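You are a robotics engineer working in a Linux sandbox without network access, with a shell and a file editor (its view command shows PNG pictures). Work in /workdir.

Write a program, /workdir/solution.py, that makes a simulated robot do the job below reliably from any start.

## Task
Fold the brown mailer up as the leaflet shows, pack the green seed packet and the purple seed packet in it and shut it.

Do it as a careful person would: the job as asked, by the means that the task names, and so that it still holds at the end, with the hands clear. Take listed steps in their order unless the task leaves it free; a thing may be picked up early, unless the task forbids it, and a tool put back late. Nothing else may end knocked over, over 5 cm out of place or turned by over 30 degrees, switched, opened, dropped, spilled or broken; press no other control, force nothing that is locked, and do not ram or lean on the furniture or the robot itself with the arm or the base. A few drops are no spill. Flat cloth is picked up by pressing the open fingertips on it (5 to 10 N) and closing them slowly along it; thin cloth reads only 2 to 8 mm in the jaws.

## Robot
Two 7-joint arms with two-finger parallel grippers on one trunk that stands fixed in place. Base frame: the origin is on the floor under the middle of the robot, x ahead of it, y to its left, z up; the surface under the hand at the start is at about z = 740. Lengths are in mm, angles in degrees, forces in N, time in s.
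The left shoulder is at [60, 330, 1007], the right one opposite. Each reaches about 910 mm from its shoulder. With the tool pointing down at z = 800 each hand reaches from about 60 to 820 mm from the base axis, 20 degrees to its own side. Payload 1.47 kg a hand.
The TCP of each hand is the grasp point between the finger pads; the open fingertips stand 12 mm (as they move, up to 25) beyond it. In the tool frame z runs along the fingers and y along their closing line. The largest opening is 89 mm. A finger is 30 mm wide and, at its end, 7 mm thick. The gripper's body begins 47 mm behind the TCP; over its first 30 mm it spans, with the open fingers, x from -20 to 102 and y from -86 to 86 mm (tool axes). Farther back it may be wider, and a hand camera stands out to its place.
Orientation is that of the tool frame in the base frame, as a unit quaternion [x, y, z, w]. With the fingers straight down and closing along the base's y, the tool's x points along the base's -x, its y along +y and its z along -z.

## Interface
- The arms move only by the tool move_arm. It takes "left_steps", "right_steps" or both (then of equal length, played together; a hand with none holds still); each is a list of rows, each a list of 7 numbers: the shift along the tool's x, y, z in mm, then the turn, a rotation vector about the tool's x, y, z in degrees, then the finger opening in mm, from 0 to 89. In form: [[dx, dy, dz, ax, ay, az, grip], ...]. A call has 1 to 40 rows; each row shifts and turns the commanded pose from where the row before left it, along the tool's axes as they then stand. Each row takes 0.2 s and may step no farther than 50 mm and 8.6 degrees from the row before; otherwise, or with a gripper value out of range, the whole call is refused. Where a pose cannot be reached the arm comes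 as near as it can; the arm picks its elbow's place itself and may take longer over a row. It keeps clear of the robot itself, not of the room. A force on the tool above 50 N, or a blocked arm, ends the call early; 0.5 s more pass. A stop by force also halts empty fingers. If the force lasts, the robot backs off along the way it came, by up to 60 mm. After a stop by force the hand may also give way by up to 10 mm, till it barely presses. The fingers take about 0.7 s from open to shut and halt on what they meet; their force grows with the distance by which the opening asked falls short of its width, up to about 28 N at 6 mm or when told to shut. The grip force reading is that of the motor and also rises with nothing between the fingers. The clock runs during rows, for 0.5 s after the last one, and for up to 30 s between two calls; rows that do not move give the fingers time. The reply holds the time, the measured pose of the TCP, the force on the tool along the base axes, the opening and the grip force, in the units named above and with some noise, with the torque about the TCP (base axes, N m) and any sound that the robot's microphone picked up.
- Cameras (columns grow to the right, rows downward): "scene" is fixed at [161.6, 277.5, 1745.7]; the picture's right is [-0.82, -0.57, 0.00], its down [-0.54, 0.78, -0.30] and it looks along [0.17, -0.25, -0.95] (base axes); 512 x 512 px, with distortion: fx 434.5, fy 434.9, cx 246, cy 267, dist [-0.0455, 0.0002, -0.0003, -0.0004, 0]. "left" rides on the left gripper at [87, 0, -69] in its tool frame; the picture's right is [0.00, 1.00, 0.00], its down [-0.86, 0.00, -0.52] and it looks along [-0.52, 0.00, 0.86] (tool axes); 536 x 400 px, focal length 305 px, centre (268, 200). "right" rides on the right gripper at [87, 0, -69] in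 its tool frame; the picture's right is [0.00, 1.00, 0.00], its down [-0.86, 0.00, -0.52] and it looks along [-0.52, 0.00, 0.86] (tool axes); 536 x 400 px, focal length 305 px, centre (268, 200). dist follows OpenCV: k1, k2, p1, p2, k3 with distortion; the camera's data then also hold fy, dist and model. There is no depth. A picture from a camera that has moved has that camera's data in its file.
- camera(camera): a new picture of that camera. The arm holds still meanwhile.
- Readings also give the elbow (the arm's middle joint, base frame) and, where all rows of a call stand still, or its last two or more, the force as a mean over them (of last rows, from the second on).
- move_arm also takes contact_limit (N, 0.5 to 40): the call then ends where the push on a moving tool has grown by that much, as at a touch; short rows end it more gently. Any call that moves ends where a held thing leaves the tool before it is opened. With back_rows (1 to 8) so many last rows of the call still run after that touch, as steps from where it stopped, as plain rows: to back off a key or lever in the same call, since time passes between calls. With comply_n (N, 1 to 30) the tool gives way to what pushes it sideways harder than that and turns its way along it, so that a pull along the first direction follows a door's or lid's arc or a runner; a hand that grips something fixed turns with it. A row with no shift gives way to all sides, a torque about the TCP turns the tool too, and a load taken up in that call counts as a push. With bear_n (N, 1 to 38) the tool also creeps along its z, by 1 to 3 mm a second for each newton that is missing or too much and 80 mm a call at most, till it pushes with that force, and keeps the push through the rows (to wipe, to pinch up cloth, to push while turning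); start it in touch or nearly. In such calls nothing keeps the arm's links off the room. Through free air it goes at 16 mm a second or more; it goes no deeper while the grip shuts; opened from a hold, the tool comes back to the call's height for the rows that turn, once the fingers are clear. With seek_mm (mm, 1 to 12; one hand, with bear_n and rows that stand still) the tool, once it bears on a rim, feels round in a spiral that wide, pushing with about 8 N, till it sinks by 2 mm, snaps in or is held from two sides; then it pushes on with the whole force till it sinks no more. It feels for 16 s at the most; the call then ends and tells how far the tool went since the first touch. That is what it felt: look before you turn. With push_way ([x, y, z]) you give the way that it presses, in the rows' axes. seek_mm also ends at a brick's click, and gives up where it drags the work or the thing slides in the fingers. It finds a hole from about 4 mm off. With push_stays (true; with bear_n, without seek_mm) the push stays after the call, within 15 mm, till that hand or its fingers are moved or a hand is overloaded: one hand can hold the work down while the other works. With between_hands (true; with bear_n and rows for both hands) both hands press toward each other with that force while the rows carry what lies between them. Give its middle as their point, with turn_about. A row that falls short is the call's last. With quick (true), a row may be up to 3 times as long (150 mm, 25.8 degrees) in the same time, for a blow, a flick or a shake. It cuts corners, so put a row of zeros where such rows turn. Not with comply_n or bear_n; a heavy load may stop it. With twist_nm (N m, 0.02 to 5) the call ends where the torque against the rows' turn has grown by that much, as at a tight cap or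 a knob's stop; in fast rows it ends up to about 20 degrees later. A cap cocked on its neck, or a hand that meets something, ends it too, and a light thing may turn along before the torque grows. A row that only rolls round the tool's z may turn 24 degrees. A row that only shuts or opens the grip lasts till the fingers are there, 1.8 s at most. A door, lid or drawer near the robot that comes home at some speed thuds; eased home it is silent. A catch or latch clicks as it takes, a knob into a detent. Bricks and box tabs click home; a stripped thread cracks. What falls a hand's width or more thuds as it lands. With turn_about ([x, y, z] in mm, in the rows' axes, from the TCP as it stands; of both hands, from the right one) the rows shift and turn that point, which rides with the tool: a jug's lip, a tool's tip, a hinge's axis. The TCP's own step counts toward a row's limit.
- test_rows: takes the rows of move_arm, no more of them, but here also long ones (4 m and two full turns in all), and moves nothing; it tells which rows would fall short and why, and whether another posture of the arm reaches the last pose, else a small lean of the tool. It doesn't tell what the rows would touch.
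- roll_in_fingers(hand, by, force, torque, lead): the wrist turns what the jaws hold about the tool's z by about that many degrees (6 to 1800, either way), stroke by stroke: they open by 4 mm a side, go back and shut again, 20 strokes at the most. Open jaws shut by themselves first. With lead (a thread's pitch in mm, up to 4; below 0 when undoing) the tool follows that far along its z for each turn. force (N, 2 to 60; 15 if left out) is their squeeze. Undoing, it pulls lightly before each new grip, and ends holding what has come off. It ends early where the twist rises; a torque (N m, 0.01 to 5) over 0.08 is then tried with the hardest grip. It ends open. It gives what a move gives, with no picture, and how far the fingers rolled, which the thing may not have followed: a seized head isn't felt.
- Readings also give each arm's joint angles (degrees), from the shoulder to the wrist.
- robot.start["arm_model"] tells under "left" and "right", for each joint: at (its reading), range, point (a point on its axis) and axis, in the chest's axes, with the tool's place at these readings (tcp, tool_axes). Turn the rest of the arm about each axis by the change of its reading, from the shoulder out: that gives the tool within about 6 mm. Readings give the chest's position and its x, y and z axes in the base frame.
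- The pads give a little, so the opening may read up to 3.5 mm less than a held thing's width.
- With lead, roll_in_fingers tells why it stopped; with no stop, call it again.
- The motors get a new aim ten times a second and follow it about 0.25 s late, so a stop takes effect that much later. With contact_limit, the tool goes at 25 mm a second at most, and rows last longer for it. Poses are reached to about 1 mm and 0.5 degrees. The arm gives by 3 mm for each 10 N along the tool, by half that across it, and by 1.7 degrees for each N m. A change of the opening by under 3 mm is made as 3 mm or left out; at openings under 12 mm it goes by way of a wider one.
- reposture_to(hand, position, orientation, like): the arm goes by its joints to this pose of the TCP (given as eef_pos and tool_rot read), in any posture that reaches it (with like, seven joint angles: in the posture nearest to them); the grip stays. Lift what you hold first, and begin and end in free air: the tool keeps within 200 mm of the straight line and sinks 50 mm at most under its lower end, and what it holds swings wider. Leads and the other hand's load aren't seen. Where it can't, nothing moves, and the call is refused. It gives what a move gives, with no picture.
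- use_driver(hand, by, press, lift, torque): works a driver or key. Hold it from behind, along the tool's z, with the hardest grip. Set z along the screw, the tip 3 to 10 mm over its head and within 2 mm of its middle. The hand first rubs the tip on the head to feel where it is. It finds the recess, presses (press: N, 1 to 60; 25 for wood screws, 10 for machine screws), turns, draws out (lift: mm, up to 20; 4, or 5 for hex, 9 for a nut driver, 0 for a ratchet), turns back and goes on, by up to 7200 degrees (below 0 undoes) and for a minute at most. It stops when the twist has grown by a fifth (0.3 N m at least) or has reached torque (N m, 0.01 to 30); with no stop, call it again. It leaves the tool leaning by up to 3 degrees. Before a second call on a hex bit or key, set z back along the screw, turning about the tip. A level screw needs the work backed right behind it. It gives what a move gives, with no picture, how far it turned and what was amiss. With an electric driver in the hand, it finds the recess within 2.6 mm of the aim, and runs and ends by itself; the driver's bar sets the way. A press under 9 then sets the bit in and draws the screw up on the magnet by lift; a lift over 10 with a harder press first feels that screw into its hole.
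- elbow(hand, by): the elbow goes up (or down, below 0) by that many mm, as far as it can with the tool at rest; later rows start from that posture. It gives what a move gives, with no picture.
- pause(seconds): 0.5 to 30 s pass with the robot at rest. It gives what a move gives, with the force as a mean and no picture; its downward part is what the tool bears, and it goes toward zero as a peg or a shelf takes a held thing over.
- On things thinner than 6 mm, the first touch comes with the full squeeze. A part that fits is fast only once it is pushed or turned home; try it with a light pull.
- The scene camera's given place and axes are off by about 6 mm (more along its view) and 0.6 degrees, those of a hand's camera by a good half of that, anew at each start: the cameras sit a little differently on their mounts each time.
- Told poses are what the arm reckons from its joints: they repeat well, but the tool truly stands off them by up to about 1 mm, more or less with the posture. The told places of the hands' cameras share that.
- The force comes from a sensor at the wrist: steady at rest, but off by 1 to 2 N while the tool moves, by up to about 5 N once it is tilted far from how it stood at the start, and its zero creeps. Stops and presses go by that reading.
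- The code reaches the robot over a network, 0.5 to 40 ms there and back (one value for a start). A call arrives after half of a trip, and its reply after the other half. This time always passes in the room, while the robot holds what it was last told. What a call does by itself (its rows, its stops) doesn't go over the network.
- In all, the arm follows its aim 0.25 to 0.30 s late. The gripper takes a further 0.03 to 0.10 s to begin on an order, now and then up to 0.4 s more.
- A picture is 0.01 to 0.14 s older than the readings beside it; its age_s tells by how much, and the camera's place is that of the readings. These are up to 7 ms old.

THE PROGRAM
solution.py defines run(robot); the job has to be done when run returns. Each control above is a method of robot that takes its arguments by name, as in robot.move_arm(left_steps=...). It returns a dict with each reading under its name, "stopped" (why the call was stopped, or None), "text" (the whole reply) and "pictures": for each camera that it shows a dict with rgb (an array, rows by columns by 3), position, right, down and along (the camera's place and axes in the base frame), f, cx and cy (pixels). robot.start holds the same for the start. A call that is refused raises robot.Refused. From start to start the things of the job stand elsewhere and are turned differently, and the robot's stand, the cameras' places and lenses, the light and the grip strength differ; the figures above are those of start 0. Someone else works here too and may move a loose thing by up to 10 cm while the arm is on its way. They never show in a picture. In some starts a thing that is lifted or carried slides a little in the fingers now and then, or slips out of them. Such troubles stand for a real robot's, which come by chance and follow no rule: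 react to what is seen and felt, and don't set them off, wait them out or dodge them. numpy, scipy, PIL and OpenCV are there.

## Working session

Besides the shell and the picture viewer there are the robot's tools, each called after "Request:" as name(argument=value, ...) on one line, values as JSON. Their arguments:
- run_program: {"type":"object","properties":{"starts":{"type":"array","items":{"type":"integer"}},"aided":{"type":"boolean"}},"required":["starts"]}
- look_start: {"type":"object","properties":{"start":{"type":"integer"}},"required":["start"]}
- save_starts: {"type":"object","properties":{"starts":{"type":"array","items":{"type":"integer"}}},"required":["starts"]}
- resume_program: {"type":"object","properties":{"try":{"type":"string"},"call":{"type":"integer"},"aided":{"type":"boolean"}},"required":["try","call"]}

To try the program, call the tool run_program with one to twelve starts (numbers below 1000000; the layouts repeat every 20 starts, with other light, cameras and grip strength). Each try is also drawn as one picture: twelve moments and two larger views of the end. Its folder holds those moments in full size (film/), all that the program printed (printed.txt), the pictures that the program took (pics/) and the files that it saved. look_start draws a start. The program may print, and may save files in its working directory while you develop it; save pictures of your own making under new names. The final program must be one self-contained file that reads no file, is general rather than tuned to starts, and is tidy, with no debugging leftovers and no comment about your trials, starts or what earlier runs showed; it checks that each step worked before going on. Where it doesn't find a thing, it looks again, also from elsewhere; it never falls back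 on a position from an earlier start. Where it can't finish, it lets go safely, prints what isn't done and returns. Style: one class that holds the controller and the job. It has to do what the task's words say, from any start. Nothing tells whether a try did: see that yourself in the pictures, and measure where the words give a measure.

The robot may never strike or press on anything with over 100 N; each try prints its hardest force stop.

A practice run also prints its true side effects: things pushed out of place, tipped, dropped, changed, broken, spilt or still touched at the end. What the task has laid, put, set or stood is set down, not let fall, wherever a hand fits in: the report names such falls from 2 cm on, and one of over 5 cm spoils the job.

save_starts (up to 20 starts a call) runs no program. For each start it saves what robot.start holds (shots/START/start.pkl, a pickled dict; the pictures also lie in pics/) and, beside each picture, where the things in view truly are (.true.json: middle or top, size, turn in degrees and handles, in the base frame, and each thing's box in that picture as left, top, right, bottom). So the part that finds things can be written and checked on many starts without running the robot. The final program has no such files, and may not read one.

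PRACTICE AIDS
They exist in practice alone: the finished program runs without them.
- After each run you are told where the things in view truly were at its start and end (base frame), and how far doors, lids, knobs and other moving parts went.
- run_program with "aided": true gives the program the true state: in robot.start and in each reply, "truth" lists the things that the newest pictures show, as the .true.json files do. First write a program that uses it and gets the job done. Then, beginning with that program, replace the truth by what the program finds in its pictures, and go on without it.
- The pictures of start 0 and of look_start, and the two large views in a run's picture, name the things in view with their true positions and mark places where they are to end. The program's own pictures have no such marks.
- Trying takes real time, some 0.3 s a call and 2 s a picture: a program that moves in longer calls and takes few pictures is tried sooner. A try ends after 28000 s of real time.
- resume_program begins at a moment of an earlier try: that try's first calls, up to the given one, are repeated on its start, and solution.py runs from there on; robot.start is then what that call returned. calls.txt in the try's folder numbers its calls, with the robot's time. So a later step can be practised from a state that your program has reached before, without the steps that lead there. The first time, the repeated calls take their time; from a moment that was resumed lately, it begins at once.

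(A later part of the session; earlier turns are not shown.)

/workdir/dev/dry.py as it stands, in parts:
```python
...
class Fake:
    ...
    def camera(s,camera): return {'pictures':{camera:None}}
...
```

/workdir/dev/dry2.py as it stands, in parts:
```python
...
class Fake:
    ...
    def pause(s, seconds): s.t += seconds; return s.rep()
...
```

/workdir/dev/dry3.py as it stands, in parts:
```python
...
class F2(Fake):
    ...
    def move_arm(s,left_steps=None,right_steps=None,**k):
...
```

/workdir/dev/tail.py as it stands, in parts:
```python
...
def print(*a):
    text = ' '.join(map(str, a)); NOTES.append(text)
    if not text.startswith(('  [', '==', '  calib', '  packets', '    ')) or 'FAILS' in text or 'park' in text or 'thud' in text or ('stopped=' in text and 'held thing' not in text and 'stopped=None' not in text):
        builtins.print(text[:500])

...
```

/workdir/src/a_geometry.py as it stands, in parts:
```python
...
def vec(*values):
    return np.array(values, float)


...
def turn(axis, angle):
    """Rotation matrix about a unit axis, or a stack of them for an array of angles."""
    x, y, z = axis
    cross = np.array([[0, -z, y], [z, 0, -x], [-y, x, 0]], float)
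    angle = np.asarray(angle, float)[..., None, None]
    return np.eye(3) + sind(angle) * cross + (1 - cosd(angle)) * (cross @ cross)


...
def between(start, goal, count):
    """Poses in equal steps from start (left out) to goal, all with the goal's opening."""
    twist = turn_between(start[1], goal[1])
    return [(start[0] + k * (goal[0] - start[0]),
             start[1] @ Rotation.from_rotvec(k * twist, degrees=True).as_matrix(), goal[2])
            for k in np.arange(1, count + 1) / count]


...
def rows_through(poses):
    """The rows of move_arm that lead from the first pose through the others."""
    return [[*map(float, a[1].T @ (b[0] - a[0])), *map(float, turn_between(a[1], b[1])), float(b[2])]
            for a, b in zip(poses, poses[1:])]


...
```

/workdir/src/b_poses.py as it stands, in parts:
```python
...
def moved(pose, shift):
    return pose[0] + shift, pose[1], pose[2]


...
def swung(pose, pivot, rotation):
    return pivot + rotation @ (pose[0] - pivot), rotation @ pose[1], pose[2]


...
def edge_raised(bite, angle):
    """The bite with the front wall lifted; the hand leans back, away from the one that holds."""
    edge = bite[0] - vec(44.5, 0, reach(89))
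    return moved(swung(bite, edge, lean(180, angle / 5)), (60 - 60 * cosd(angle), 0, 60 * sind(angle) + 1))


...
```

```bash
cd /workdir && cat dev/mk2.py; cat dev/tail.py
```

```text
"""mk2.py [last=N] [fails=N] [from=RUN:STEP] | final : builds solution.py"""
import sys, glob, zlib, base64, pickle
o = dict(a.split('=') for a in sys.argv[1:] if '=' in a)
src = ''.join(open(f'/workdir/src/{n}.py').read() for n in ('a_geometry', 'b_poses', 'c_motion', 'd_vision', 'd2_finding', 'e_job'))
if 'final' not in sys.argv:
    state = None
    if 'from' in o:
        run, step = o['from'].split(':'); raw = open(glob.glob(f'/workdir/runs/{run}*/state{step}.pkl')[0], 'rb').read()
        state = base64.b64encode(zlib.compress(raw)).decode(); print('resume', glob.glob(f'/workdir/runs/{run}*/state{step}.pkl')[0], 'call', pickle.loads(raw)['n'])
    src += f"\nLAST = {o.get('last', 99)}\nMAX_FAILS = {o.get('fails', 0)}\nPEEK = {o['peek'].split(',') if 'peek' in o else None}\nTESTROWS = {o.get('testrows', 0)}\nSTATE = {state!r}\n" + open('/workdir/dev/tail.py').read()
    if 'patch' in o:
        src += open(f"/workdir/dev/{o['patch']}.py").read()
open('/workdir/solution.py', 'w').write(src); compile(src, 's', 'exec')


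# ======================================================================= development harness
import base64, builtins, pickle, time, traceback, zlib
NOTES = []


def print(*a):
    text = ' '.join(map(str, a)); NOTES.append(text)
    if not text.startswith(('  [', '==', '  calib', '  packets', '    ')) or 'FAILS' in text or 'park' in text or 'thud' in text or ('stopped=' in text and 'held thing' not in text and 'stopped=None' not in text):
        builtins.print(text[:500])

np.set_printoptions(precision=1, suppress=True, linewidth=200)
TRUE_NAME = {'lid wing': 'wing', 'wall top': 'rim', 'outer wall': 'wall', 'tuck flap': 'flap', 'tuck': 'flap'}
SHORT = lambda n: ''.join(w[0] for w in n.split()).upper().replace('LW', 'LWi' if 'wing' in n else 'LW').replace('RW', 'RWi' if 'wing' in n else 'RW')


def digest(truth):
    things = truth['things'] if isinstance(truth, dict) else (truth or [])
    out = dict(angles={}, packets=[], place=None)
    for t in things:
        n = t['name']
        if n == 'brown mailer':
            out['place'] = vec(*t['centre'][:2], wrap(t['yaw'] + 90)); out['tilt'] = t['tilt']
        elif n == 'seed packet':
            out['packets'].append((*t['centre'], t['yaw'] + 90, t['tilt']))
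        elif n.startswith('brown mailer') and 'now' in t:
            n = n[13:]
            for a, b in TRUE_NAME.items():
                n = n.replace(a, b)
            out['angles'][n] = t['now']
    return out


def true_box(t):
    half, axes = vec(*t['size']) / 2, turn(Z, t['yaw'])
    if 'leaflet' in t['name']:
        return vec(*t['centre']), vec(half[0], np.hypot(half[1], half[2]), 3), axes @ turn(X, np.degrees(np.arctan2(half[2], half[1])))
    return vec(*t['centre']), half, axes @ turn(X, 90) if t['tilt'] > 60 else axes


class Proxy:
    def __init__(s, robot, n):
        s.r, s.n, s.start, s.Refused, s.truth, s.t, s.log, s.last = robot, n, robot.start, robot.Refused, None, 0, [], robot.start

    def __getattr__(s, name):
        def call(**k):
            if TESTROWS and name == 'move_arm' and max(map(len, (v for v in k.values() if isinstance(v, list)))) > 8:
                s.n += 1
                t = s.r.test_rows(**{a: b for a, b in k.items() if a.endswith('steps')})
                'every row' in t['text'] or builtins.print(s.n, t['text'][:300])
            s.n += 1
            try:
                r = getattr(s.r, name)(**k)
            except s.Refused as e:
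                s.n -= 1; print(f'[{s.n}] REFUSED {name} {str(e)[:200]}', vec(*k.get('like', [])), vec(*s.last[k['hand'] + '_joint angles']) if 'like' in k else ''); raise
            s.last = r if 'left_eef_pos' in r else getattr(s, 'last')
            s.t = r.get('time_s', s.t)
            if name == 'test_rows':
                if 'every row' not in r['text']:
                    print(f"  [{s.n}] test_rows {r['text'][:130]}")
            elif name == 'camera':
                s.truth = r.get('truth')
            else:
                import inspect
                where = '<'.join(f.function for f in inspect.stack(0)[1:8] if f.function not in ('call', 'move', 'go', 'nudge', 'perform', 'run', 'job'))
                s.log.append(f"{s.n} {s.t:.0f}s {where} " + ' | '.join(
                    f"{h[0]} {vec(*r[h + '_eef_pos'])} w{r[h + '_width']:.1f} F{vec(*r[h + '_wrist_force'])}" for h in SIGN) + f" {r.get('stopped') or ''} {'CLICK' * ('click' in r['text'])}")
                if r.get('stopped') and 'contact_limit' not in k or 'heard' in r['text'] or 'out of reach' in r['text']:
                    t = r['text']
                    print(f"  [{s.n}] {where}: stopped={r.get('stopped')}", t[t.find('heard'):][:40].split('\n')[0] if 'heard' in t else '', [l for l in t.split('\n') if 'out of reach' in l] or '', *([vec(*r[h + '_joint angles']) for h in SIGN] if 'out of reach' in t else []))
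            return r
        return call


class Dev(Packer):
    KEYS = ('arms', 'aim', 'zero', 'duty', 'load', 'white', 'mount', 'table', 'blocked', 'support', 'heights', 'place', 'angles', 'packets', 'packed', 'done', 'seated', 'locked')

    def read_arm(self, hand):
        return None if STATE else super().read_arm(hand)

    def snap(self, hand):
        view = super().snap(hand)
        view['n'] = self.robot.n
        self.seen.append(dict(n=self.robot.n, hand=hand, hands=view['hands'], truth=digest(self.robot.truth), poses={h: self.measured(h) for h in SIGN},
                              **pickle.loads(pickle.dumps({k: getattr(self, k) for k in ('place', 'angles', 'mount', 'white', 'table', 'packets', 'packed', 'load')}))))
        return view

    def call(self, control, **k):
        if control == 'move_arm' and self.things:
            import inspect
            where = '<'.join(f.function for f in inspect.stack(0)[1:10] if f.function not in ('call', 'move', 'go', 'nudge', 'ease', 'perform', 'run', 'job'))
            names = list(self.things); B = [np.array(p) for p in zip(*(true_box(t) for t in self.things.values()))]
            for hand in SIGN:
                poses = [self.aim[hand]]
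                for r in k.get(hand + '_steps', []):
                    p = poses[-1]; poses.append((p[0] + p[1] @ r[:3], p[1] @ Rotation.from_rotvec(r[3:6], degrees=True).as_matrix(), r[6]))
                if len(poses) > 1:
                    links = self.links(hand, self.solve(hand, np.array([p[0] for p in poses]), np.array([p[1] for p in poses]))[0])
                    pts = np.array([box_points(hand_boxes(p)) for p in poses])
                    for i, name in enumerate(names):
                        b = [part[i:i + 1] for part in B]
                        dh, dl = box_distances(b, pts), box_distances(b, links) - LINK_RADII
                        for d, what in ((dh.min(), f'hand box {np.unravel_index(dh.argmin(), dh.shape)[1] // len(SKIN)}'), (dl.min(), f'link {np.unravel_index(dl.argmin(), dl.shape)[1]}')):
                            if d < 8:
                                print(f'  [{self.robot.n + 1}] NEAR {name[0]} {d:.0f} {hand} {what} {where}')
        r = super().call(control, **k)
        for t in (r.get('truth') or {}).get('things', []) if isinstance(r.get('truth'), dict) else (r.get('truth') or []):
            if 'brown' not in t['name'] and 'packet' not in t['name'] and 'centre' in t and 'size' in t:
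                key = next((q for q in self.things if q[0] == t['name'] and np.linalg.norm(vec(*self.things[q]['centre']) - t['centre']) < (16 if t['name'] in ('short slat', 'bearing keeper') else 70)), (t['name'], *t['centre']))
                if key in self.things and np.linalg.norm(vec(*self.things[key]['centre']) - t['centre']) > 1.5:
                    print(f"[{self.robot.n}] MOVED {t['name']} {self.things[key]['centre']} -> {t['centre']}")
                self.things[key] = t
        return r

    def fit(self, *a, **k):
        self.q = super().fit(*a, **k)
        return self.q

    def compare(self, text):
        t = digest(self.robot.truth)
        text += f' q={self.q:.2f} at {self.place}'
        if t['place'] is not None:
            text += f" err {self.place - t['place']}" + (f" tilt {t['tilt']}" if t['tilt'] else '')
        text += ' ' + ' '.join(f"{SHORT(n)}={self.angles[n]:.0f}/{a:.0f}" for n, a in t['angles'].items() if abs(self.angles[n] - a) > (7 if n.endswith(('rim', 'inner wall')) else 3.5) or n in self.asked)
        if not t['angles']:
            text += ' '.join(f"{SHORT(n)}={self.angles[n]:.0f}" for n in self.asked)
        print(text)

    def glance(self, hand, *folds):
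        ok = super().glance(hand, *folds)
        self.asked = [f[0] for f in folds]
        self.seen[-1]['folds'] = folds
        self.compare(f"  [{self.robot.n}] {hand[0]} {'sees' if ok else 'FAILS'}")
        return ok

    def move(self, paths, *a, **k):
        r = super().move(paths, *a, **k)
        import inspect
        stack = [f.function for f in inspect.stack(0)[1:9]]
        if PEEK and set(stack) & set(PEEK) and not {'travel', 'withdraw', 'look', 'pinch', 'bring'} & set(stack):
            hand = next(iter(paths))
            self.robot.camera(camera=hand); t = digest(self.robot.truth); self.seen.append(dict(n=self.robot.n, hand=hand, truth=t, hands=[hand_boxes(self.measured(h)) for h in SIGN],
                **pickle.loads(pickle.dumps({k: getattr(self, k) for k in ('place', 'angles', 'mount', 'white', 'table', 'packets', 'packed', 'load')}))))
            now = {SHORT(n): round(a) for n, a in t['angles'].items()}
            if t['place'] is not None:
                now['at'] = (*np.round(t['place']).astype(int).tolist(), t['tilt'])
            new = {k: v for k, v in now.items() if self.peeked.get(k) != v}; self.peeked.update(now)
            p = self.local(self.measured(hand))
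            print(f"    {self.robot.n} {hand[0]} tip{p[0] + p[1][:, 2] * reach(p[2])} w{p[2]:.1f} F{self.force(hand)}", *(f'{k}={v}' for k, v in sorted(new.items())))
        return r

    def hold(self, *a):
        r = super().hold(*a)
        print(f'  [{self.robot.n}] held at height {r:.1f}')
        return r

    def survey(self):
        try:
            super().survey()
        finally:
            self.asked = []
            self.compare(f"  calibrated table {self.table:.1f} {self.mount['left']} {self.mount['right']}")

    def bring(self, place):
        print(f'  [{self.robot.n}] bring {self.place} -> {place} by {self.carriers(place)}')
        super().bring(place)

    def park(self, colour, *a):
        print(f'  [{self.robot.n}] park {colour} from {self.packets[colour]}')
        super().park(colour, *a)
        print(f'  [{self.robot.n}] parked at {self.packets[colour]}', digest(self.robot.truth)['packets'])

    def seat_in_hand(self, hand):
        r = super().seat_in_hand(hand)
        print(f'  [{self.robot.n}] in hand {vec(*r)}', digest(self.robot.truth)['packets'])
        return r

    def back_off(self):
        print('    ', ' < '.join(f'{f.name}:{f.lineno}' for f in traceback.extract_tb(__import__('sys').exc_info()[2])[:0:-1] if f.name != 'call'), f'[{self.robot.n}]')
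        self.fails += 1
        if self.fails > MAX_FAILS:
            raise KeyboardInterrupt
        super().back_off()

    def job(self):
        self.seen, self.fails, self.asked, self.q, first = [], 0, [], 0, 0
        self.peeked, self.things = {}, {}
        if STATE:
            state = pickle.loads(zlib.decompress(base64.b64decode(STATE)))
            first, self.robot.n = state.pop('step'), state.pop('n')
            self.__dict__.update(state)
        try:
            for i, (title, step) in list(enumerate(self.steps()))[first:LAST + 1]:
                print(f'== {i} {title} call {self.robot.n} t={self.robot.t:.0f} cpu={time.process_time():.0f}')
                if not self.perform(title, step):
                    print('GAVE UP'); break
                if self.robot.log[-1].split()[0] != str(self.robot.n):
                    self.reading = self.robot.pause(seconds=0.5)
                pickle.dump({**{k: getattr(self, k) for k in self.KEYS}, 'step': i + 1, 'n': self.robot.n}, open(f'state{i + 1}.pkl', 'wb'))
                if i == 0:
                    print('  packets', self.packets, 'white', self.white)
            else:
                if LAST >= len(self.steps()) - 1:
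                    for hand in SIGN:
                        self.withdraw(hand)
                    print(f'ALL DONE t={self.robot.t:.0f} cpu={time.process_time():.0f}')
        except KeyboardInterrupt:
            print('too many failures')
        except Exception:
            print(traceback.format_exc())
        open('notes.txt', 'w').write('\n'.join(NOTES) + '\n')
        pickle.dump(self.seen, open('seen.pkl', 'wb'))
        open('log.txt', 'w').write('\n'.join(self.robot.log) + '\n')


def run(robot):
    Dev(Proxy(robot, 0)).job()
```

```bash
cd /workdir && cp solution.py /tmp/sol_088.py && cat > solution.py <<'E'
def run(robot):
    print(robot.start['text'][:1500])
    robot.camera(camera='scene')
    r = robot.pause(seconds=0.5)
    print(r['text'][:1500])
    robot.camera(camera='left')
    robot.camera(camera='right')
E
```

```text
(no output)
```

Request:
resume_program(try="087_start322", call=92, aided=true)

```text
start 322: the program ran to its end; ended at 126 s after 4 calls; force stops 0; side effects: seed box is still touched; seed box front is still touched; picture: runs/088_start322/film.png
truly, at the start (base frame, mm): brown mailer middle [457.0, 101.0, 741.0], turned -64.0 degrees; seed packet middle [386.0, -119.0, 749.0], turned -129.0 degrees; brown mailer inside top [460.0, 102.0, 743.0], turned -64.0 degrees; seed packet middle [605.0, -161.0, 749.0], turned 127.0 degrees; drive brush middle [536.0, -273.0, 769.0], turned -90.0 degrees; short brush middle [520.0, -341.0, 769.0], turned -90.0 degrees; roller rest middle [520.0, -306.0, 747.0], turned -90.0 degrees; brown mailer left back ear middle [485.0, 221.0, 741.0], turned to 0.0 degrees (shut 90.0, open 0.0); brown mailer left outer wall middle [409.0, 199.0, 741.0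], turned to -0.0 degrees (shut 90.0, open 0.0); brown mailer left wall top middle [395.0, 229.0, 741.0], turned to -0.0 degrees (shut 90.0, open 0.0); brown mailer left inner wall middle [380.0, 259.0, 741.0], turned to -0.0 degrees (shut 90.0, open 0.0); divider middle [495.0, 411.0, 789.0], turned 0.0 degrees; brown mailer left lid wing middle [560.0, 249.0, 741.0], turned to 0.0 degrees (shut 90.0, open 0.0); brown mailer back wall middle [528.0, 135.0, 741.0], turned to -0.0 degrees (shut 90.0, open 0.0); brown mailer left front ear middle [345.0, 154.0, 741.0], turned to -0.0 degrees (shut 90.0, open 0.0); brown mailer lid middle [598.0, 169.0, 741.0], turned to -0.0 degrees (shut 90.0, open 0.0)
truly, at the end (base frame, mm): brown mailer middle [461.0, 125.0, 741.0], turned -76.0 degrees; seed packet middle [386.0, -119.0, 749.0], turned -129.0 degrees; brown mailer inside top [465.0, 126.0, 743.0], turned -76.0 degrees; seed packet middle [605.0, -161.0, 749.0], turned 127.0 degrees; brown mailer front wall middle [385.0, 105.0, 742.0], turned to -0.0 degrees (shut 90.0, open 0.0); brown mailer back wall middle [538.0, 144.0, 741.0], turned to 0.0 degrees (shut 90.0, open 0.0); brown mailer right front ear middle [410.0, 12.0, 742.0], turned to 0.1 degrees (shut 90.0, open 0.0); brown mailer right outer wall middle [488.0, 19.0, 742.0], turned to 0.0 degrees (shut 90.0, open 0.0); brown mailer right back ear middle [561.0, 51.0, 742.0], turned to 0.1 degrees (shut 90.0, open 0.0); brown mailer left back ear middle [513.0, 237.0, 742.0], turned to 0.1 degrees (shut 90.0, open 0.0); brown mailer left outer wall middle [434.0, 230.0, 742.0], turned to 0.0 degrees (shut 90.0, open 0.0); brown mailer lid middle [614.0, 164.0, 742.0], turned to -0.0 degrees (shut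 90.0, open 0.0); brown mailer left front ear middle [362.0, 198.0, 742.0], turned to 0.0 degrees (shut 90.0, open 0.0); brown mailer right wall top middle [497.0, -14.0, 742.0], turned to 0.1 degrees (shut 90.0, open 0.0); brown mailer left lid wing middle [591.0, 250.0, 742.0], turned to 0.0 degrees (shut 90.0, open 0.0); brown mailer left wall top middle [426.0, 263.0, 742.0], turned to 0.4 degrees (shut 90.0, open 0.0)
truly, parts that move: brown mailer left back ear turns from 90 (shut) to 0 (open) degrees: 0 at the start, 0 to 0.1 on the way, 0.1 at the end; brown mailer left outer wall turns from 90 (shut) to 0 (open) degrees: -0 at the start, -0 to -0 on the way, 0 at the end; brown mailer left wall top turns from 90 (shut) to 0 (open) degrees: -0 at the start, -0 to 0.4 on the way, 0.4 at the end; brown mailer left inner wall turns from 90 (shut) to 0 (open) degrees: -0 at the start, -0 to -0 on the way, -0 at the end; brown mailer left lid wing turns from 90 (shut) to 0 (open) degrees: 0 at the start, 0 to 0 on the way, 0 at the end; brown mailer back wall turns from 90 (shut) to 0 (open) degrees: -0 at the start, -0 to -0 on the way, 0 at the end; brown mailer left front ear turns from 90 (shut) to 0 (open) degrees: -0 at the start, -0 to -0 on the way, 0 at the end; brown mailer lid turns from 90 (shut) to 0 (open) degrees: -0 at the start, -0 to -0 on the way, -0 at the end
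time_s: 125.4
left_eef_pos: [499.0, 132.5, 761.7]
left_tool_rot: [0.932, 0.117, -0.339, 0.043]
left_wrist_force: [0.0, 0.7, 21.0]
left_wrist_torque: [0.3, 0.32, -0.04]
left_width: 89.3
left_finger_force: 0.4
left_joint angles: [16.9, 46.5, -2.3, 86.1, 20.0, 84.3, 20.4]
left_elbow: [299.0, 260.0, 1170.9]
right_eef_pos: [404.8, 79.6, 753.4]
right_tool_rot: [0.614, 0.789, 0.011, 0.009]
right_wrist_force: [-10.2, -4.3, 5.5]
right_wrist_torque: [-0.02, 0.17, 0.07]
right_width: 89.3
right_finger_force: 0.9
right_joint angles: [50.0, 30.3, 0.1, 114.5, -1.7, 33.9, -52.8]
right_elbow: [183.9, -182.0, 1232.9]
right joints allow a turn about the tool's z of: [270.0, -160.0]
chest position: [-0.5, -0.5, 1007.1]
chest axes: [[1.0, 0.0, 0.0007], [0.0, 1.0, 0.0002], [-0.0007, -0.0002, 1.0]]
time_s: 126.4
left_eef_pos: [499.2, 132.6, 761.7]
left_tool_rot: [0.932, 0.118, -0.339, 0.043]
left_wrist_force: [0.3, 0.8, 20.9]
left_mean force: [0.12, 0.72, 20.89]
left_wrist_torque: [0.29, 0.33, -0.02]
left_width: 89.3
left_finger_force: 0.7
left_joint angles: [16.9, 46.5, -2.3, 86.1, 20.0, 84.3, 20.4]
left_elbow: [299.0, 260.0, 1170.9]
right_eef_pos: [405.0, 79.6, 753.4]
right_tool_rot: [0.614, 0.789, 0.011, 0.009]
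right_wrist_force: [-10.3, -4.2, 5.4]
right_mean force: [-10.36, -4.22, 5.51]
right_wrist_torque: [-0.03, 0.16, 0.03]
right_width: 89.3
right_finger_force: 0.9
right_joint angles: [50.0, 30.4, 0.1, 114.4, -1.7, 33.9, -52.8]
right_elbow: [183.9, -182.0, 1232.9]
chest position: [-0.5, -0.5, 1007.1]
chest axes: [[1.0, 0.0, 0.0007], [0.0, 1.0, 0.0002], [-0.0007, -0.0002, 1.0]]
```

Request:
resume_program(try="087_start322", call=93)

```text
start 322: the program ran to its end; ended at 127 s after 4 calls; force stops 1, the hardest at 50 N; side effects: seed box is still touched; picture: runs/089_start322/film.png
truly, at the start (base frame, mm): brown mailer middle [457.0, 101.0, 741.0], turned -64.0 degrees; seed packet middle [386.0, -119.0, 749.0], turned -129.0 degrees; brown mailer inside top [460.0, 102.0, 743.0], turned -64.0 degrees; seed packet middle [605.0, -161.0, 749.0], turned 127.0 degrees; drive brush middle [536.0, -273.0, 769.0], turned -90.0 degrees; short brush middle [520.0, -341.0, 769.0], turned -90.0 degrees; roller rest middle [520.0, -306.0, 747.0], turned -90.0 degrees; brown mailer left back ear middle [485.0, 221.0, 741.0], turned to 0.0 degrees (shut 90.0, open 0.0); brown mailer left outer wall middle [409.0, 199.0, 741.0], turned to -0.0 degrees (shut 90.0, open 0.0); brown mailer left wall top middle [395.0, 229.0, 741.0], turned to -0.0 degrees (shut 90.0, open 0.0); brown mailer left inner wall middle [380.0, 259.0, 741.0], turned to -0.0 degrees (shut 90.0, open 0.0); divider middle [495.0, 411.0, 789.0], turned 0.0 degrees; brown mailer left lid wing middle [560.0, 249.0, 741.0], turned to 0.0 degrees (shut 90.0, open 0.0); brown mailer back wall middle [528.0, 135.0, 741.0], turned to -0.0 degrees (shut 90.0, open 0.0); brown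 mailer left front ear middle [345.0, 154.0, 741.0], turned to -0.0 degrees (shut 90.0, open 0.0); brown mailer lid middle [598.0, 169.0, 741.0], turned to -0.0 degrees (shut 90.0, open 0.0)
truly, at the end (base frame, mm): brown mailer middle [464.0, 125.0, 741.0], turned -75.0 degrees; seed packet middle [386.0, -119.0, 749.0], turned -129.0 degrees; brown mailer inside top [467.0, 126.0, 743.0], turned -75.0 degrees; seed packet middle [605.0, -161.0, 749.0], turned 127.0 degrees; brown mailer front wall middle [387.0, 105.0, 742.0], turned to 0.1 degrees (shut 90.0, open 0.0); brown mailer back wall middle [541.0, 145.0, 742.0], turned to 0.0 degrees (shut 90.0, open 0.0); brown mailer right front ear middle [412.0, 12.0, 742.0], turned to 0.1 degrees (shut 90.0, open 0.0); brown mailer right outer wall middle [491.0, 20.0, 742.0], turned to 0.1 degrees (shut 90.0, open 0.0); brown mailer left back ear middle [515.0, 238.0, 742.0], turned to 0.1 degrees (shut 90.0, open 0.0); brown mailer right back ear middle [563.0, 52.0, 742.0], turned to 0.2 degrees (shut 90.0, open 0.0); brown mailer left outer wall middle [436.0, 231.0, 742.0], turned to 0.1 degrees (shut 90.0, open 0.0); brown mailer lid middle [616.0, 165.0, 742.0], turned to -0.0 degrees (shut 90.0, open 0.0); brown mailer left front ear middle [364.0, 198.0, 742.0], turned to 0.0 degrees (shut 90.0, open 0.0); brown mailer right wall top middle [500.0, -13.0, 742.0], turned to 0.1 degrees (shut 90.0, open 0.0); brown mailer left wall top middle [427.0, 263.0, 742.0], turned to 0.3 degrees (shut 90.0, open 0.0); brown mailer left lid wing middle [593.0, 251.0, 742.0], turned to 0.0 degrees (shut 90.0, open 0.0)
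truly, parts that move: brown mailer left back ear turns from 90 (shut) to 0 (open) degrees: 0 at the start, 0 to 0.1 on the way, 0.1 at the end; brown mailer left outer wall turns from 90 (shut) to 0 (open) degrees: -0 at the start, -0 to 0.1 on the way, 0.1 at the end; brown mailer left wall top turns from 90 (shut) to 0 (open) degrees: -0 at the start, -0 to 0.4 on the way, 0.3 at the end; brown mailer left inner wall turns from 90 (shut) to 0 (open) degrees: -0 at the start, -0 to -0 on the way, -0 at the end; brown mailer left lid wing turns from 90 (shut) to 0 (open) degrees: 0 at the start, 0 to 0 on the way, 0 at the end; brown mailer back wall turns from 90 (shut) to 0 (open) degrees: -0 at the start, -0 to -0 on the way, 0 at the end; brown mailer left front ear turns from 90 (shut) to 0 (open) degrees: -0 at the start, -0 to -0 on the way, 0 at the end; brown mailer lid turns from 90 (shut) to 0 (open) degrees: -0 at the start, -0 to -0 on the way, -0 at the end
time_s: 126.3
left_eef_pos: [499.8, 133.3, 762.3]
left_tool_rot: [0.933, 0.119, -0.338, 0.042]
left_wrist_force: [1.2, 0.0, 0.8]
left_wrist_torque: [0.0, 0.29, -0.08]
left_width: 88.8
left_finger_force: 0.1
left_joint angles: [16.9, 46.3, -2.4, 86.2, 20.0, 84.2, 20.6]
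left_elbow: [298.0, 260.0, 1171.9]
right_eef_pos: [407.1, 79.6, 753.6]
right_tool_rot: [0.614, 0.789, 0.012, 0.008]
right_wrist_force: [0.7, 0.5, 2.5]
right_wrist_torque: [0.01, 0.01, 0.01]
right_width: 88.8
right_finger_force: 0.5
right_joint angles: [49.8, 30.4, 0.1, 114.3, -1.8, 33.9, -52.9]
right_elbow: [184.9, -182.0, 1232.9]
right joints allow a turn about the tool's z of: [270.0, -160.0]
chest position: [0.0, 0.0, 1007.1]
chest axes: [[1.0, 0.0, 0.0], [0.0, 1.0, 0.0], [0.0, 0.0, 1.0]]
stops so far: 1, the hardest at 50 N
stopped in row 1 (left hand): the force on the tool passed its limit at 50 N (the readings are from after the stop); the commanded pose is now the measured one
time_s: 127.4
left_eef_pos: [499.8, 133.4, 762.3]
left_tool_rot: [0.932, 0.119, -0.339, 0.043]
left_wrist_force: [1.4, 0.4, 0.9]
left_mean force: [1.35, 0.32, 0.78]
left_wrist_torque: [0.0, 0.28, -0.07]
left_width: 88.8
left_finger_force: 0.4
left_joint angles: [16.9, 46.3, -2.4, 86.2, 20.0, 84.2, 20.5]
left_elbow: [298.1, 259.9, 1171.0]
right_eef_pos: [406.8, 79.6, 753.5]
right_tool_rot: [0.614, 0.789, 0.012, 0.008]
right_wrist_force: [1.2, 0.0, 3.1]
right_mean force: [1.12, 0.18, 3.02]
right_wrist_torque: [-0.05, -0.05, 0.01]
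right_width: 89.3
right_finger_force: 0.6
right_joint angles: [49.9, 30.4, 0.1, 114.4, -1.8, 33.8, -52.9]
right_elbow: [184.9, -182.0, 1232.9]
chest position: [0.0, 0.0, 1007.1]
chest axes: [[1.0, 0.0, 0.0], [0.0, 1.0, 0.0], [0.0, 0.0, 1.0]]
stops so far: 1, the hardest at 50 N
```

```bash
cd /workdir && cat src/a_geometry.py src/b_poses.py > solution.py && cat >> solution.py <<'E'

def run(robot):
    np.set_printoptions(precision=1, suppress=True)
    r = robot.start
    place = vec(461, 125, 14)
    pose = (vec(*r['right_eef_pos']), Rotation.from_quat(r['right_tool_rot']).as_matrix(), 89)
    loc = swung(moved(pose, -vec(461, 125, 740)), np.zeros(3), turn(Z, -14))
    world = lambda p: moved(swung(p, np.zeros(3), turn(Z, 14)), (461, 125, 740))
    way = [pose] + between(pose, world(edge_raised(loc, 12)), 8) + between(world(edge_raised(loc, 12)), world(edge_raised(loc, 24)), 4)
    for row in rows_through(way):
        r = robot.move_arm(right_steps=[row])
        print(vec(*r['left_eef_pos']), vec(*r['left_wrist_force']), r['left_width'], vec(*r['right_eef_pos']), vec(*r['right_wrist_force']), r['stopped'])
    robot.camera(camera='scene')
E
```

```text
(no output)
```

Request:
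resume_program(try="087_start322", call=92)

```text
start 322: the program ran to its end; ended at 134 s after 13 calls; force stops 0; side effects: seed box is still touched; seed box front is still touched; picture: runs/090_start322/film.png
truly, at the start (base frame, mm): brown mailer middle [457.0, 101.0, 741.0], turned -64.0 degrees; seed packet middle [386.0, -119.0, 749.0], turned -129.0 degrees; brown mailer inside top [460.0, 102.0, 743.0], turned -64.0 degrees; seed packet middle [605.0, -161.0, 749.0], turned 127.0 degrees; drive brush middle [536.0, -273.0, 769.0], turned -90.0 degrees; short brush middle [520.0, -341.0, 769.0], turned -90.0 degrees; roller rest middle [520.0, -306.0, 747.0], turned -90.0 degrees; brown mailer left back ear middle [485.0, 221.0, 741.0], turned to 0.0 degrees (shut 90.0, open 0.0); brown mailer left outer wall middle [409.0, 199.0, 741.0], turned to -0.0 degrees (shut 90.0, open 0.0); brown mailer left wall top middle [395.0, 229.0, 741.0], turned to -0.0 degrees (shut 90.0, open 0.0); brown mailer left inner wall middle [380.0, 259.0, 741.0], turned to -0.0 degrees (shut 90.0, open 0.0); divider middle [495.0, 411.0, 789.0], turned 0.0 degrees; brown mailer left lid wing middle [560.0, 249.0, 741.0], turned to 0.0 degrees (shut 90.0, open 0.0); brown mailer back wall middle [528.0, 135.0, 741.0], turned to -0.0 degrees (shut 90.0, open 0.0); brown mailer left front ear middle [345.0, 154.0, 741.0], turned to -0.0 degrees (shut 90.0, open 0.0); brown mailer lid middle [598.0, 169.0, 741.0], turned to -0.0 degrees (shut 90.0, open 0.0)
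truly, at the end (base frame, mm): brown mailer middle [463.0, 125.0, 745.0], turned -75.0 degrees; seed packet middle [386.0, -119.0, 749.0], turned -129.0 degrees; brown mailer inside top [467.0, 126.0, 746.0], turned -75.0 degrees; seed packet middle [605.0, -161.0, 749.0], turned 127.0 degrees; brown mailer front wall middle [388.0, 105.0, 756.0], turned to 10.7 degrees (shut 90.0, open 0.0); brown mailer back wall middle [540.0, 145.0, 741.0], turned to 4.3 degrees (shut 90.0, open 0.0); brown mailer right front ear middle [413.0, 12.0, 756.0], turned to 0.1 degrees (shut 90.0, open 0.0); brown mailer right back ear middle [563.0, 52.0, 742.0], turned to 0.1 degrees (shut 90.0, open 0.0); brown mailer left back ear middle [514.0, 238.0, 741.0], turned to 0.1 degrees (shut 90.0, open 0.0); brown mailer right outer wall middle [491.0, 19.0, 745.0], turned to 0.6 degrees (shut 90.0, open 0.0); brown mailer left outer wall middle [436.0, 230.0, 745.0], turned to 0.7 degrees (shut 90.0, open 0.0); brown mailer lid middle [615.0, 165.0, 742.0], turned to -0.0 degrees (shut 90.0, open 0.0); brown mailer left front ear middle [364.0, 199.0, 756.0], turned to 0.0 degrees (shut 90.0, open 0.0); brown mailer right wall top middle [499.0, -13.0, 746.0], turned to 0.1 degrees (shut 90.0, open 0.0); brown mailer left wall top middle [427.0, 263.0, 746.0], turned to 0.4 degrees (shut 90.0, open 0.0); brown mailer left lid wing middle [593.0, 251.0, 742.0], turned to 0.0 degrees (shut 90.0, open 0.0)
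truly, parts that move: brown mailer left back ear turns from 90 (shut) to 0 (open) degrees: 0 at the start, 0 to 0.1 on the way, 0.1 at the end; brown mailer left outer wall turns from 90 (shut) to 0 (open) degrees: -0 at the start, -0 to 0.7 on the way, 0.7 at the end; brown mailer left wall top turns from 90 (shut) to 0 (open) degrees: -0 at the start, -0 to 0.4 on the way, 0.4 at the end; brown mailer left inner wall turns from 90 (shut) to 0 (open) degrees: -0 at the start, -0 to -0 on the way, -0 at the end; brown mailer left lid wing turns from 90 (shut) to 0 (open) degrees: 0 at the start, 0 to 0 on the way, 0 at the end; brown mailer back wall turns from 90 (shut) to 0 (open) degrees: -0 at the start, -0 to 4.3 on the way, 4.3 at the end; brown mailer left front ear turns from 90 (shut) to 0 (open) degrees: -0 at the start, -0 to -0 on the way, 0 at the end; brown mailer lid turns from 90 (shut) to 0 (open) degrees: -0 at the start, -0 to -0 on the way, -0 at the end
[499.4 132.6 761.7] [ 0.6  0.7 20.7] 89.3 [405.3  79.6 753.5] [-9.8 -3.7  3.8] None
[499.7 132.7 761.7] [ 1.  -0.2 20.4] 89.3 [405.6  79.2 754.2] [-8.6 -2.6  0. ] None
[499.9 132.8 761.6] [ 1.2 -0.3 20.3] 89.3 [405.9  79.2 756. ] [-8.1 -3.3 -0.1] None
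[499.9 132.9 761.6] [ 1.2  0.  20.6] 89.3 [406.1  79.1 758.1] [-8.1 -3.4  0.1] None
[500.  132.9 761.6] [ 1.3 -0.1 20.3] 89.3 [405.9  79.4 759.7] [-7.4 -1.9 -0.4] None
[500.1 133.  761.7] [ 1.5  0.  20.2] 89.3 [406.1  79.3 761.5] [-7.2 -1.9 -0.2] None
[500.1 133.  761.7] [ 1.4  0.  20.5] 89.3 [406.1  79.3 763.2] [-7.4 -2.1  0. ] None
[500.2 133.  761.8] [ 1.6  0.  20.4] 89.3 [406.6  79.4 766.3] [-7.3 -1.5  0. ] None
[500.5 133.4 761.9] [ 1.9  0.  20.6] 89.3 [407.3  79.4 769.2] [-8.7 -1.8  0. ] None
[500.8 133.5 762. ] [ 2.4  0.2 20.6] 89.3 [407.4  79.6 772.6] [-7.9 -2.7  0.1] None
[500.9 133.5 762.1] [ 2.6  0.1 20.4] 89.3 [408.   79.5 776.5] [-9.1 -2.7  0.6] None
[501.  133.6 762.2] [ 2.7  0.2 20.4] 89.3 [408.5  79.7 779.7] [-10.   -3.8   0.8] None
```

```bash
cd /workdir && python dev/mk2.py final && cmp solution.py /tmp/sol_088.py
```

```text
(no output)
```

Request:
run_program(starts=[501,528,549,570,593,614,635,656,677,698,719])

```text
start 501: the program ran to its end; ended at 1134 s after 685 calls; force stops 0; side effects: none; picture: runs/091_start501/film.png
truly, at the start (base frame, mm): brown mailer middle [348.0, 59.0, 741.0], turned -101.0 degrees; seed packet middle [435.0, -174.0, 749.0], turned 148.0 degrees; brown mailer inside top [352.0, 58.0, 743.0], turned -101.0 degrees; seed packet middle [543.0, -213.0, 749.0], turned -51.0 degrees; brown mailer left back ear middle [443.0, 139.0, 741.0], turned to 0.0 degrees (shut 90.0, open 0.0); brown mailer left outer wall middle [369.0, 166.0, 741.0], turned to -0.0 degrees (shut 90.0, open 0.0); divider middle [395.0, 311.0, 789.0], turned 0.0 degrees; brown mailer left wall top middle [375.0, 199.0, 741.0], turned to -0.0 degrees (shut 90.0, open 0.0); brown mailer left lid wing middle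 [519.0, 117.0, 741.0], turned to 0.0 degrees (shut 90.0, open 0.0); brown mailer left inner wall middle [381.0, 232.0, 741.0], turned to -0.0 degrees (shut 90.0, open 0.0); brown mailer back wall middle [426.0, 44.0, 741.0], turned to -0.0 degrees (shut 90.0, open 0.0); brown mailer lid middle [503.0, 29.0, 741.0], turned to -0.0 degrees (shut 90.0, open 0.0); brown mailer left front ear middle [290.0, 168.0, 741.0], turned to -0.0 degrees (shut 90.0, open 0.0); short slat middle [395.0, 345.0, 770.0], turned 0.0 degrees; drive brush middle [436.0, -373.0, 769.0], turned -90.0 degrees; brown mailer front wall middle [271.0, 74.0, 741.0], turned to 0.0 degrees (shut 90.0, open 0.0)
truly, at the end (base frame, mm): brown mailer middle [508.0, 10.0, 741.0], turned -89.0 degrees; short slat middle [395.0, 413.0, 770.0], turned 0.0 degrees; short slat middle [395.0, 447.0, 770.0], turned 0.0 degrees; divider middle [395.0, 311.0, 789.0], turned 0.0 degrees; short slat middle [395.0, 379.0, 770.0], turned 0.0 degrees; short brush middle [420.0, -441.0, 769.0], turned -90.0 degrees; short slat middle [395.0, 345.0, 770.0], turned 0.0 degrees; drive brush middle [436.0, -373.0, 769.0], turned -90.0 degrees; short slat holder middle [395.0, 379.0, 750.0], turned -90.0 degrees; roller rest middle [420.0, -406.0, 747.0], turned -90.0 degrees; bearing keeper middle [309.0, -556.0, 758.0], turned 0.0 degrees; bearing keeper middle [257.0, -556.0, 758.0], turned 0.0 degrees; brusher frame middle [457.0, -593.0, 791.0], turned -90.0 degrees; splash guard middle [316.0, -690.0, 790.0], turned -90.0 degrees; fittings board middle [285.0, -668.0, 752.0], turned -90.0 degrees
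truly, parts that move: brown mailer left back ear turns from 90 (shut) to 0 (open) degrees: 0 at the start, -27.8 to 158.1 on the way, 89.4 at the end; brown mailer left outer wall turns from 90 (shut) to 0 (open) degrees: -0 at the start, -0 to 90.5 on the way, 89.5 at the end; brown mailer left wall top turns from 90 (shut) to 0 (open) degrees: -0 at the start, -0.1 to 99.6 on the way, 91.8 at the end; brown mailer left lid wing turns from 90 (shut) to 0 (open) degrees: 0 at the start, 0 to 167.6 on the way, 97.5 at the end; brown mailer left inner wall turns from 90 (shut) to 0 (open) degrees: -0 at the start, -0.1 to 110.4 on the way, 87.6 at the end; brown mailer back wall turns from 90 (shut) to 0 (open) degrees: -0 at the start, -0 to 148.1 on the way, 91 at the end; brown mailer lid turns from 90 (shut) to 0 (open) degrees: -0 at the start, -85.1 to 91 on the way, 91 at the end; brown mailer left front ear turns from 90 (shut) to 0 (open) degrees: -0 at the start, -47.4 to 160.4 on the way, 89.4 at the end
The mailer is packed and shut.

start 528: the program ran to its end; ended at 1223 s after 779 calls; force stops 1, the hardest at 50 N; side effects: none; picture: runs/091_start528/film.png
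truly, at the start (base frame, mm): brown mailer middle [431.0, 212.0, 741.0], turned -83.0 degrees; seed packet middle [424.0, -56.0, 749.0], turned -110.0 degrees; brown mailer inside top [435.0, 212.0, 743.0], turned -83.0 degrees; seed packet middle [561.0, -26.0, 749.0], turned -49.0 degrees; divider middle [445.0, 511.0, 789.0], turned 0.0 degrees; brown mailer left back ear middle [497.0, 317.0, 741.0], turned to 0.0 degrees (shut 90.0, open 0.0); brown mailer left wall top middle [414.0, 354.0, 741.0], turned to -0.0 degrees (shut 90.0, open 0.0); brown mailer left inner wall middle [410.0, 386.0, 741.0], turned to -0.0 degrees (shut 90.0, open 0.0); drive brush middle [486.0, -173.0, 769.0], turned -90.0 degrees; brown mailer left outer wall middle [418.0, 320.0, 741.0], turned to -0.0 degrees (shut 90.0, open 0.0); brown mailer left lid wing middle [576.0, 319.0, 741.0], turned to 0.0 degrees (shut 90.0, open 0.0); short slat middle [445.0, 545.0, 770.0], turned 0.0 degrees; brown mailer back wall middle [510.0, 221.0, 741.0], turned to -0.0 degrees (shut 90.0, open 0.0); brown mailer right inner wall middle [452.0, 37.0, 741.0], turned to -0.0 degrees (shut 90.0, open 0.0); brown mailer left front ear middle [342.0, 298.0, 741.0], turned to -0.0 degrees (shut 90.0, open 0.0); short brush middle [470.0, -241.0, 769.0], turned -90.0 degrees
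truly, at the end (base frame, mm): brown mailer middle [434.0, 101.0, 741.0], turned -81.0 degrees; seed packet middle [435.0, 99.0, 752.0], turned -82.0 degrees; brown mailer inside top [437.0, 101.0, 743.0], turned -81.0 degrees; seed packet middle [434.0, 100.0, 770.0], turned 99.0 degrees; splash guard middle [366.0, -490.0, 790.0], turned -90.0 degrees; divider middle [445.0, 511.0, 789.0], turned 0.0 degrees; bearing keeper middle [307.0, -356.0, 758.0], turned 0.0 degrees; bearing keeper middle [359.0, -356.0, 758.0], turned 0.0 degrees; fittings board middle [335.0, -468.0, 752.0], turned -90.0 degrees; short slat middle [445.0, 545.0, 770.0], turned 0.0 degrees; brusher frame middle [507.0, -393.0, 791.0], turned -90.0 degrees; short slat middle [445.0, 579.0, 770.0], turned 0.0 degrees; short slat middle [445.0, 613.0, 770.0], turned 0.0 degrees; brown mailer left wall top middle [422.0, 175.0, 802.0], turned to 92.1 degrees (shut 90.0, open 0.0); short brush middle [470.0, -241.0, 769.0], turned -90.0 degrees; short slat holder middle [445.0, 579.0, 750.0], turned -90.0 degrees
truly, parts that move: brown mailer left back ear turns from 90 (shut) to 0 (open) degrees: 0 at the start, -27.8 to 155.9 on the way, 89.8 at the end; brown mailer left wall top turns from 90 (shut) to 0 (open) degrees: -0 at the start, -0 to 99.3 on the way, 92.1 at the end; brown mailer left inner wall turns from 90 (shut) to 0 (open) degrees: -0 at the start, -0.1 to 110.4 on the way, 87.2 at the end; brown mailer left outer wall turns from 90 (shut) to 0 (open) degrees: -0 at the start, -0 to 90.5 on the way, 89.6 at the end; brown mailer left lid wing turns from 90 (shut) to 0 (open) degrees: 0 at the start, 0 to 162.6 on the way, 94.5 at the end; brown mailer back wall turns from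 90 (shut) to 0 (open) degrees: -0 at the start, -0 to 148.2 on the way, 91 at the end; brown mailer right inner wall turns from 90 (shut) to 0 (open) degrees: -0 at the start, -0 to 111.4 on the way, 87.4 at the end; brown mailer left front ear turns from 90 (shut) to 0 (open) degrees: -0 at the start, -42.4 to 168.1 on the way, 90 at the end
fold the front wall up: stopped in row 1 (left hand): the force on the tool passed its limit at 50 N (the readings are from after the stop); the commanded pose is now the measured one
backing off: a pose is out of reach
The mailer is packed and shut.

start 549: the program ran to its end; ended at 1366 s after 835 calls; force stops 0; side effects: none; picture: runs/091_start549/film.png
truly, at the start (base frame, mm): brown mailer middle [308.0, 130.0, 741.0], turned -78.0 degrees; seed packet middle [331.0, -199.0, 749.0], turned -78.0 degrees; brown mailer inside top [312.0, 131.0, 743.0], turned -78.0 degrees; seed packet middle [490.0, -77.0, 749.0], turned 168.0 degrees; brown mailer left back ear middle [365.0, 240.0, 741.0], turned to 0.0 degrees (shut 90.0, open 0.0); brown mailer left lid wing middle [444.0, 249.0, 741.0], turned to 0.0 degrees (shut 90.0, open 0.0); brown mailer back wall middle [386.0, 146.0, 741.0], turned to -0.0 degrees (shut 90.0, open 0.0); brown mailer lid middle [463.0, 162.0, 741.0], turned to -0.0 degrees (shut 90.0, open 0.0); divider middle [395.0, 411.0, 789.0], turned 0.0 degrees; brown mailer left outer wall middle [286.0, 237.0, 741.0], turned to -0.0 degrees (shut 90.0, open 0.0); drive brush middle [436.0, -273.0, 769.0], turned -90.0 degrees; brown mailer left wall top middle [280.0, 270.0, 741.0], turned to -0.0 degrees (shut 90.0, open 0.0); brown mailer tuck flap middle [535.0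, 177.0, 741.0], turned to -0.0 degrees (shut 90.0, open 0.0); brown mailer left inner wall middle [273.0, 303.0, 741.0], turned to -0.0 degrees (shut 90.0, open 0.0); brown mailer right inner wall middle [344.0, -42.0, 741.0], turned to -0.0 degrees (shut 90.0, open 0.0); brown mailer right lid wing middle [480.0, 75.0, 741.0], turned to 0.0 degrees (shut 90.0, open 0.0)
truly, at the end (base frame, mm): brown mailer middle [524.0, 41.0, 741.0], turned -89.0 degrees; divider middle [395.0, 411.0, 789.0], turned 0.0 degrees; bearing keeper middle [309.0, -456.0, 758.0], turned 0.0 degrees; bearing keeper middle [257.0, -456.0, 758.0], turned 0.0 degrees; short brush middle [420.0, -341.0, 769.0], turned -90.0 degrees; splash guard middle [316.0, -590.0, 790.0], turned -90.0 degrees; brusher frame middle [457.0, -493.0, 791.0], turned -90.0 degrees; short slat holder middle [395.0, 479.0, 750.0], turned -90.0 degrees; drive brush middle [436.0, -273.0, 769.0], turned -90.0 degrees; roller rest middle [420.0, -306.0, 747.0], turned -90.0 degrees; fittings board middle [285.0, -568.0, 752.0], turned -90.0 degrees; brusher leaflet middle [694.0, -493.0, 873.0], turned -90.0 degrees; brown mailer left wall top middle [522.0, 117.0, 802.0], turned to 92.2 degrees (shut 90.0, open 0.0)
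truly, parts that move: brown mailer left back ear turns from 90 (shut) to 0 (open) degrees: 0 at the start, -33.9 to 158.4 on the way, 89.4 at the end; brown mailer left lid wing turns from 90 (shut) to 0 (open) degrees: 0 at the start, 0 to 166.4 on the way, 96.3 at the end; brown mailer back wall turns from 90 (shut) to 0 (open) degrees: -0 at the start, -0 to 149.6 on the way, 91 at the end; brown mailer lid turns from 90 (shut) to 0 (open) degrees: -0 at the start, -86.1 to 91.5 on the way, 91.5 at the end; brown mailer left outer wall turns from 90 (shut) to 0 (open) degrees: -0 at the start, -0 to 90.5 on the way, 89.6 at the end; brown mailer left wall top turns from 90 (shut) to 0 (open) degrees: -0 at the start, -0 to 99.3 on the way, 92.2 at the end; brown mailer tuck flap turns from 90 (shut) to 0 (open) degrees: -0 at the start, -0.9 to 116.4 on the way, 88.1 at the end; brown mailer left inner wall turns from 90 (shut) to 0 (open) degrees: -0 at the start, -0.1 to 109.7 on the way, 87.1 at the end
fold the back wall up: the left hand found nothing to press on
The mailer is packed and shut.

start 570: the program ran to its end; ended at 1201 s after 755 calls; force stops 0; side effects: none; picture: runs/091_start570/film.png
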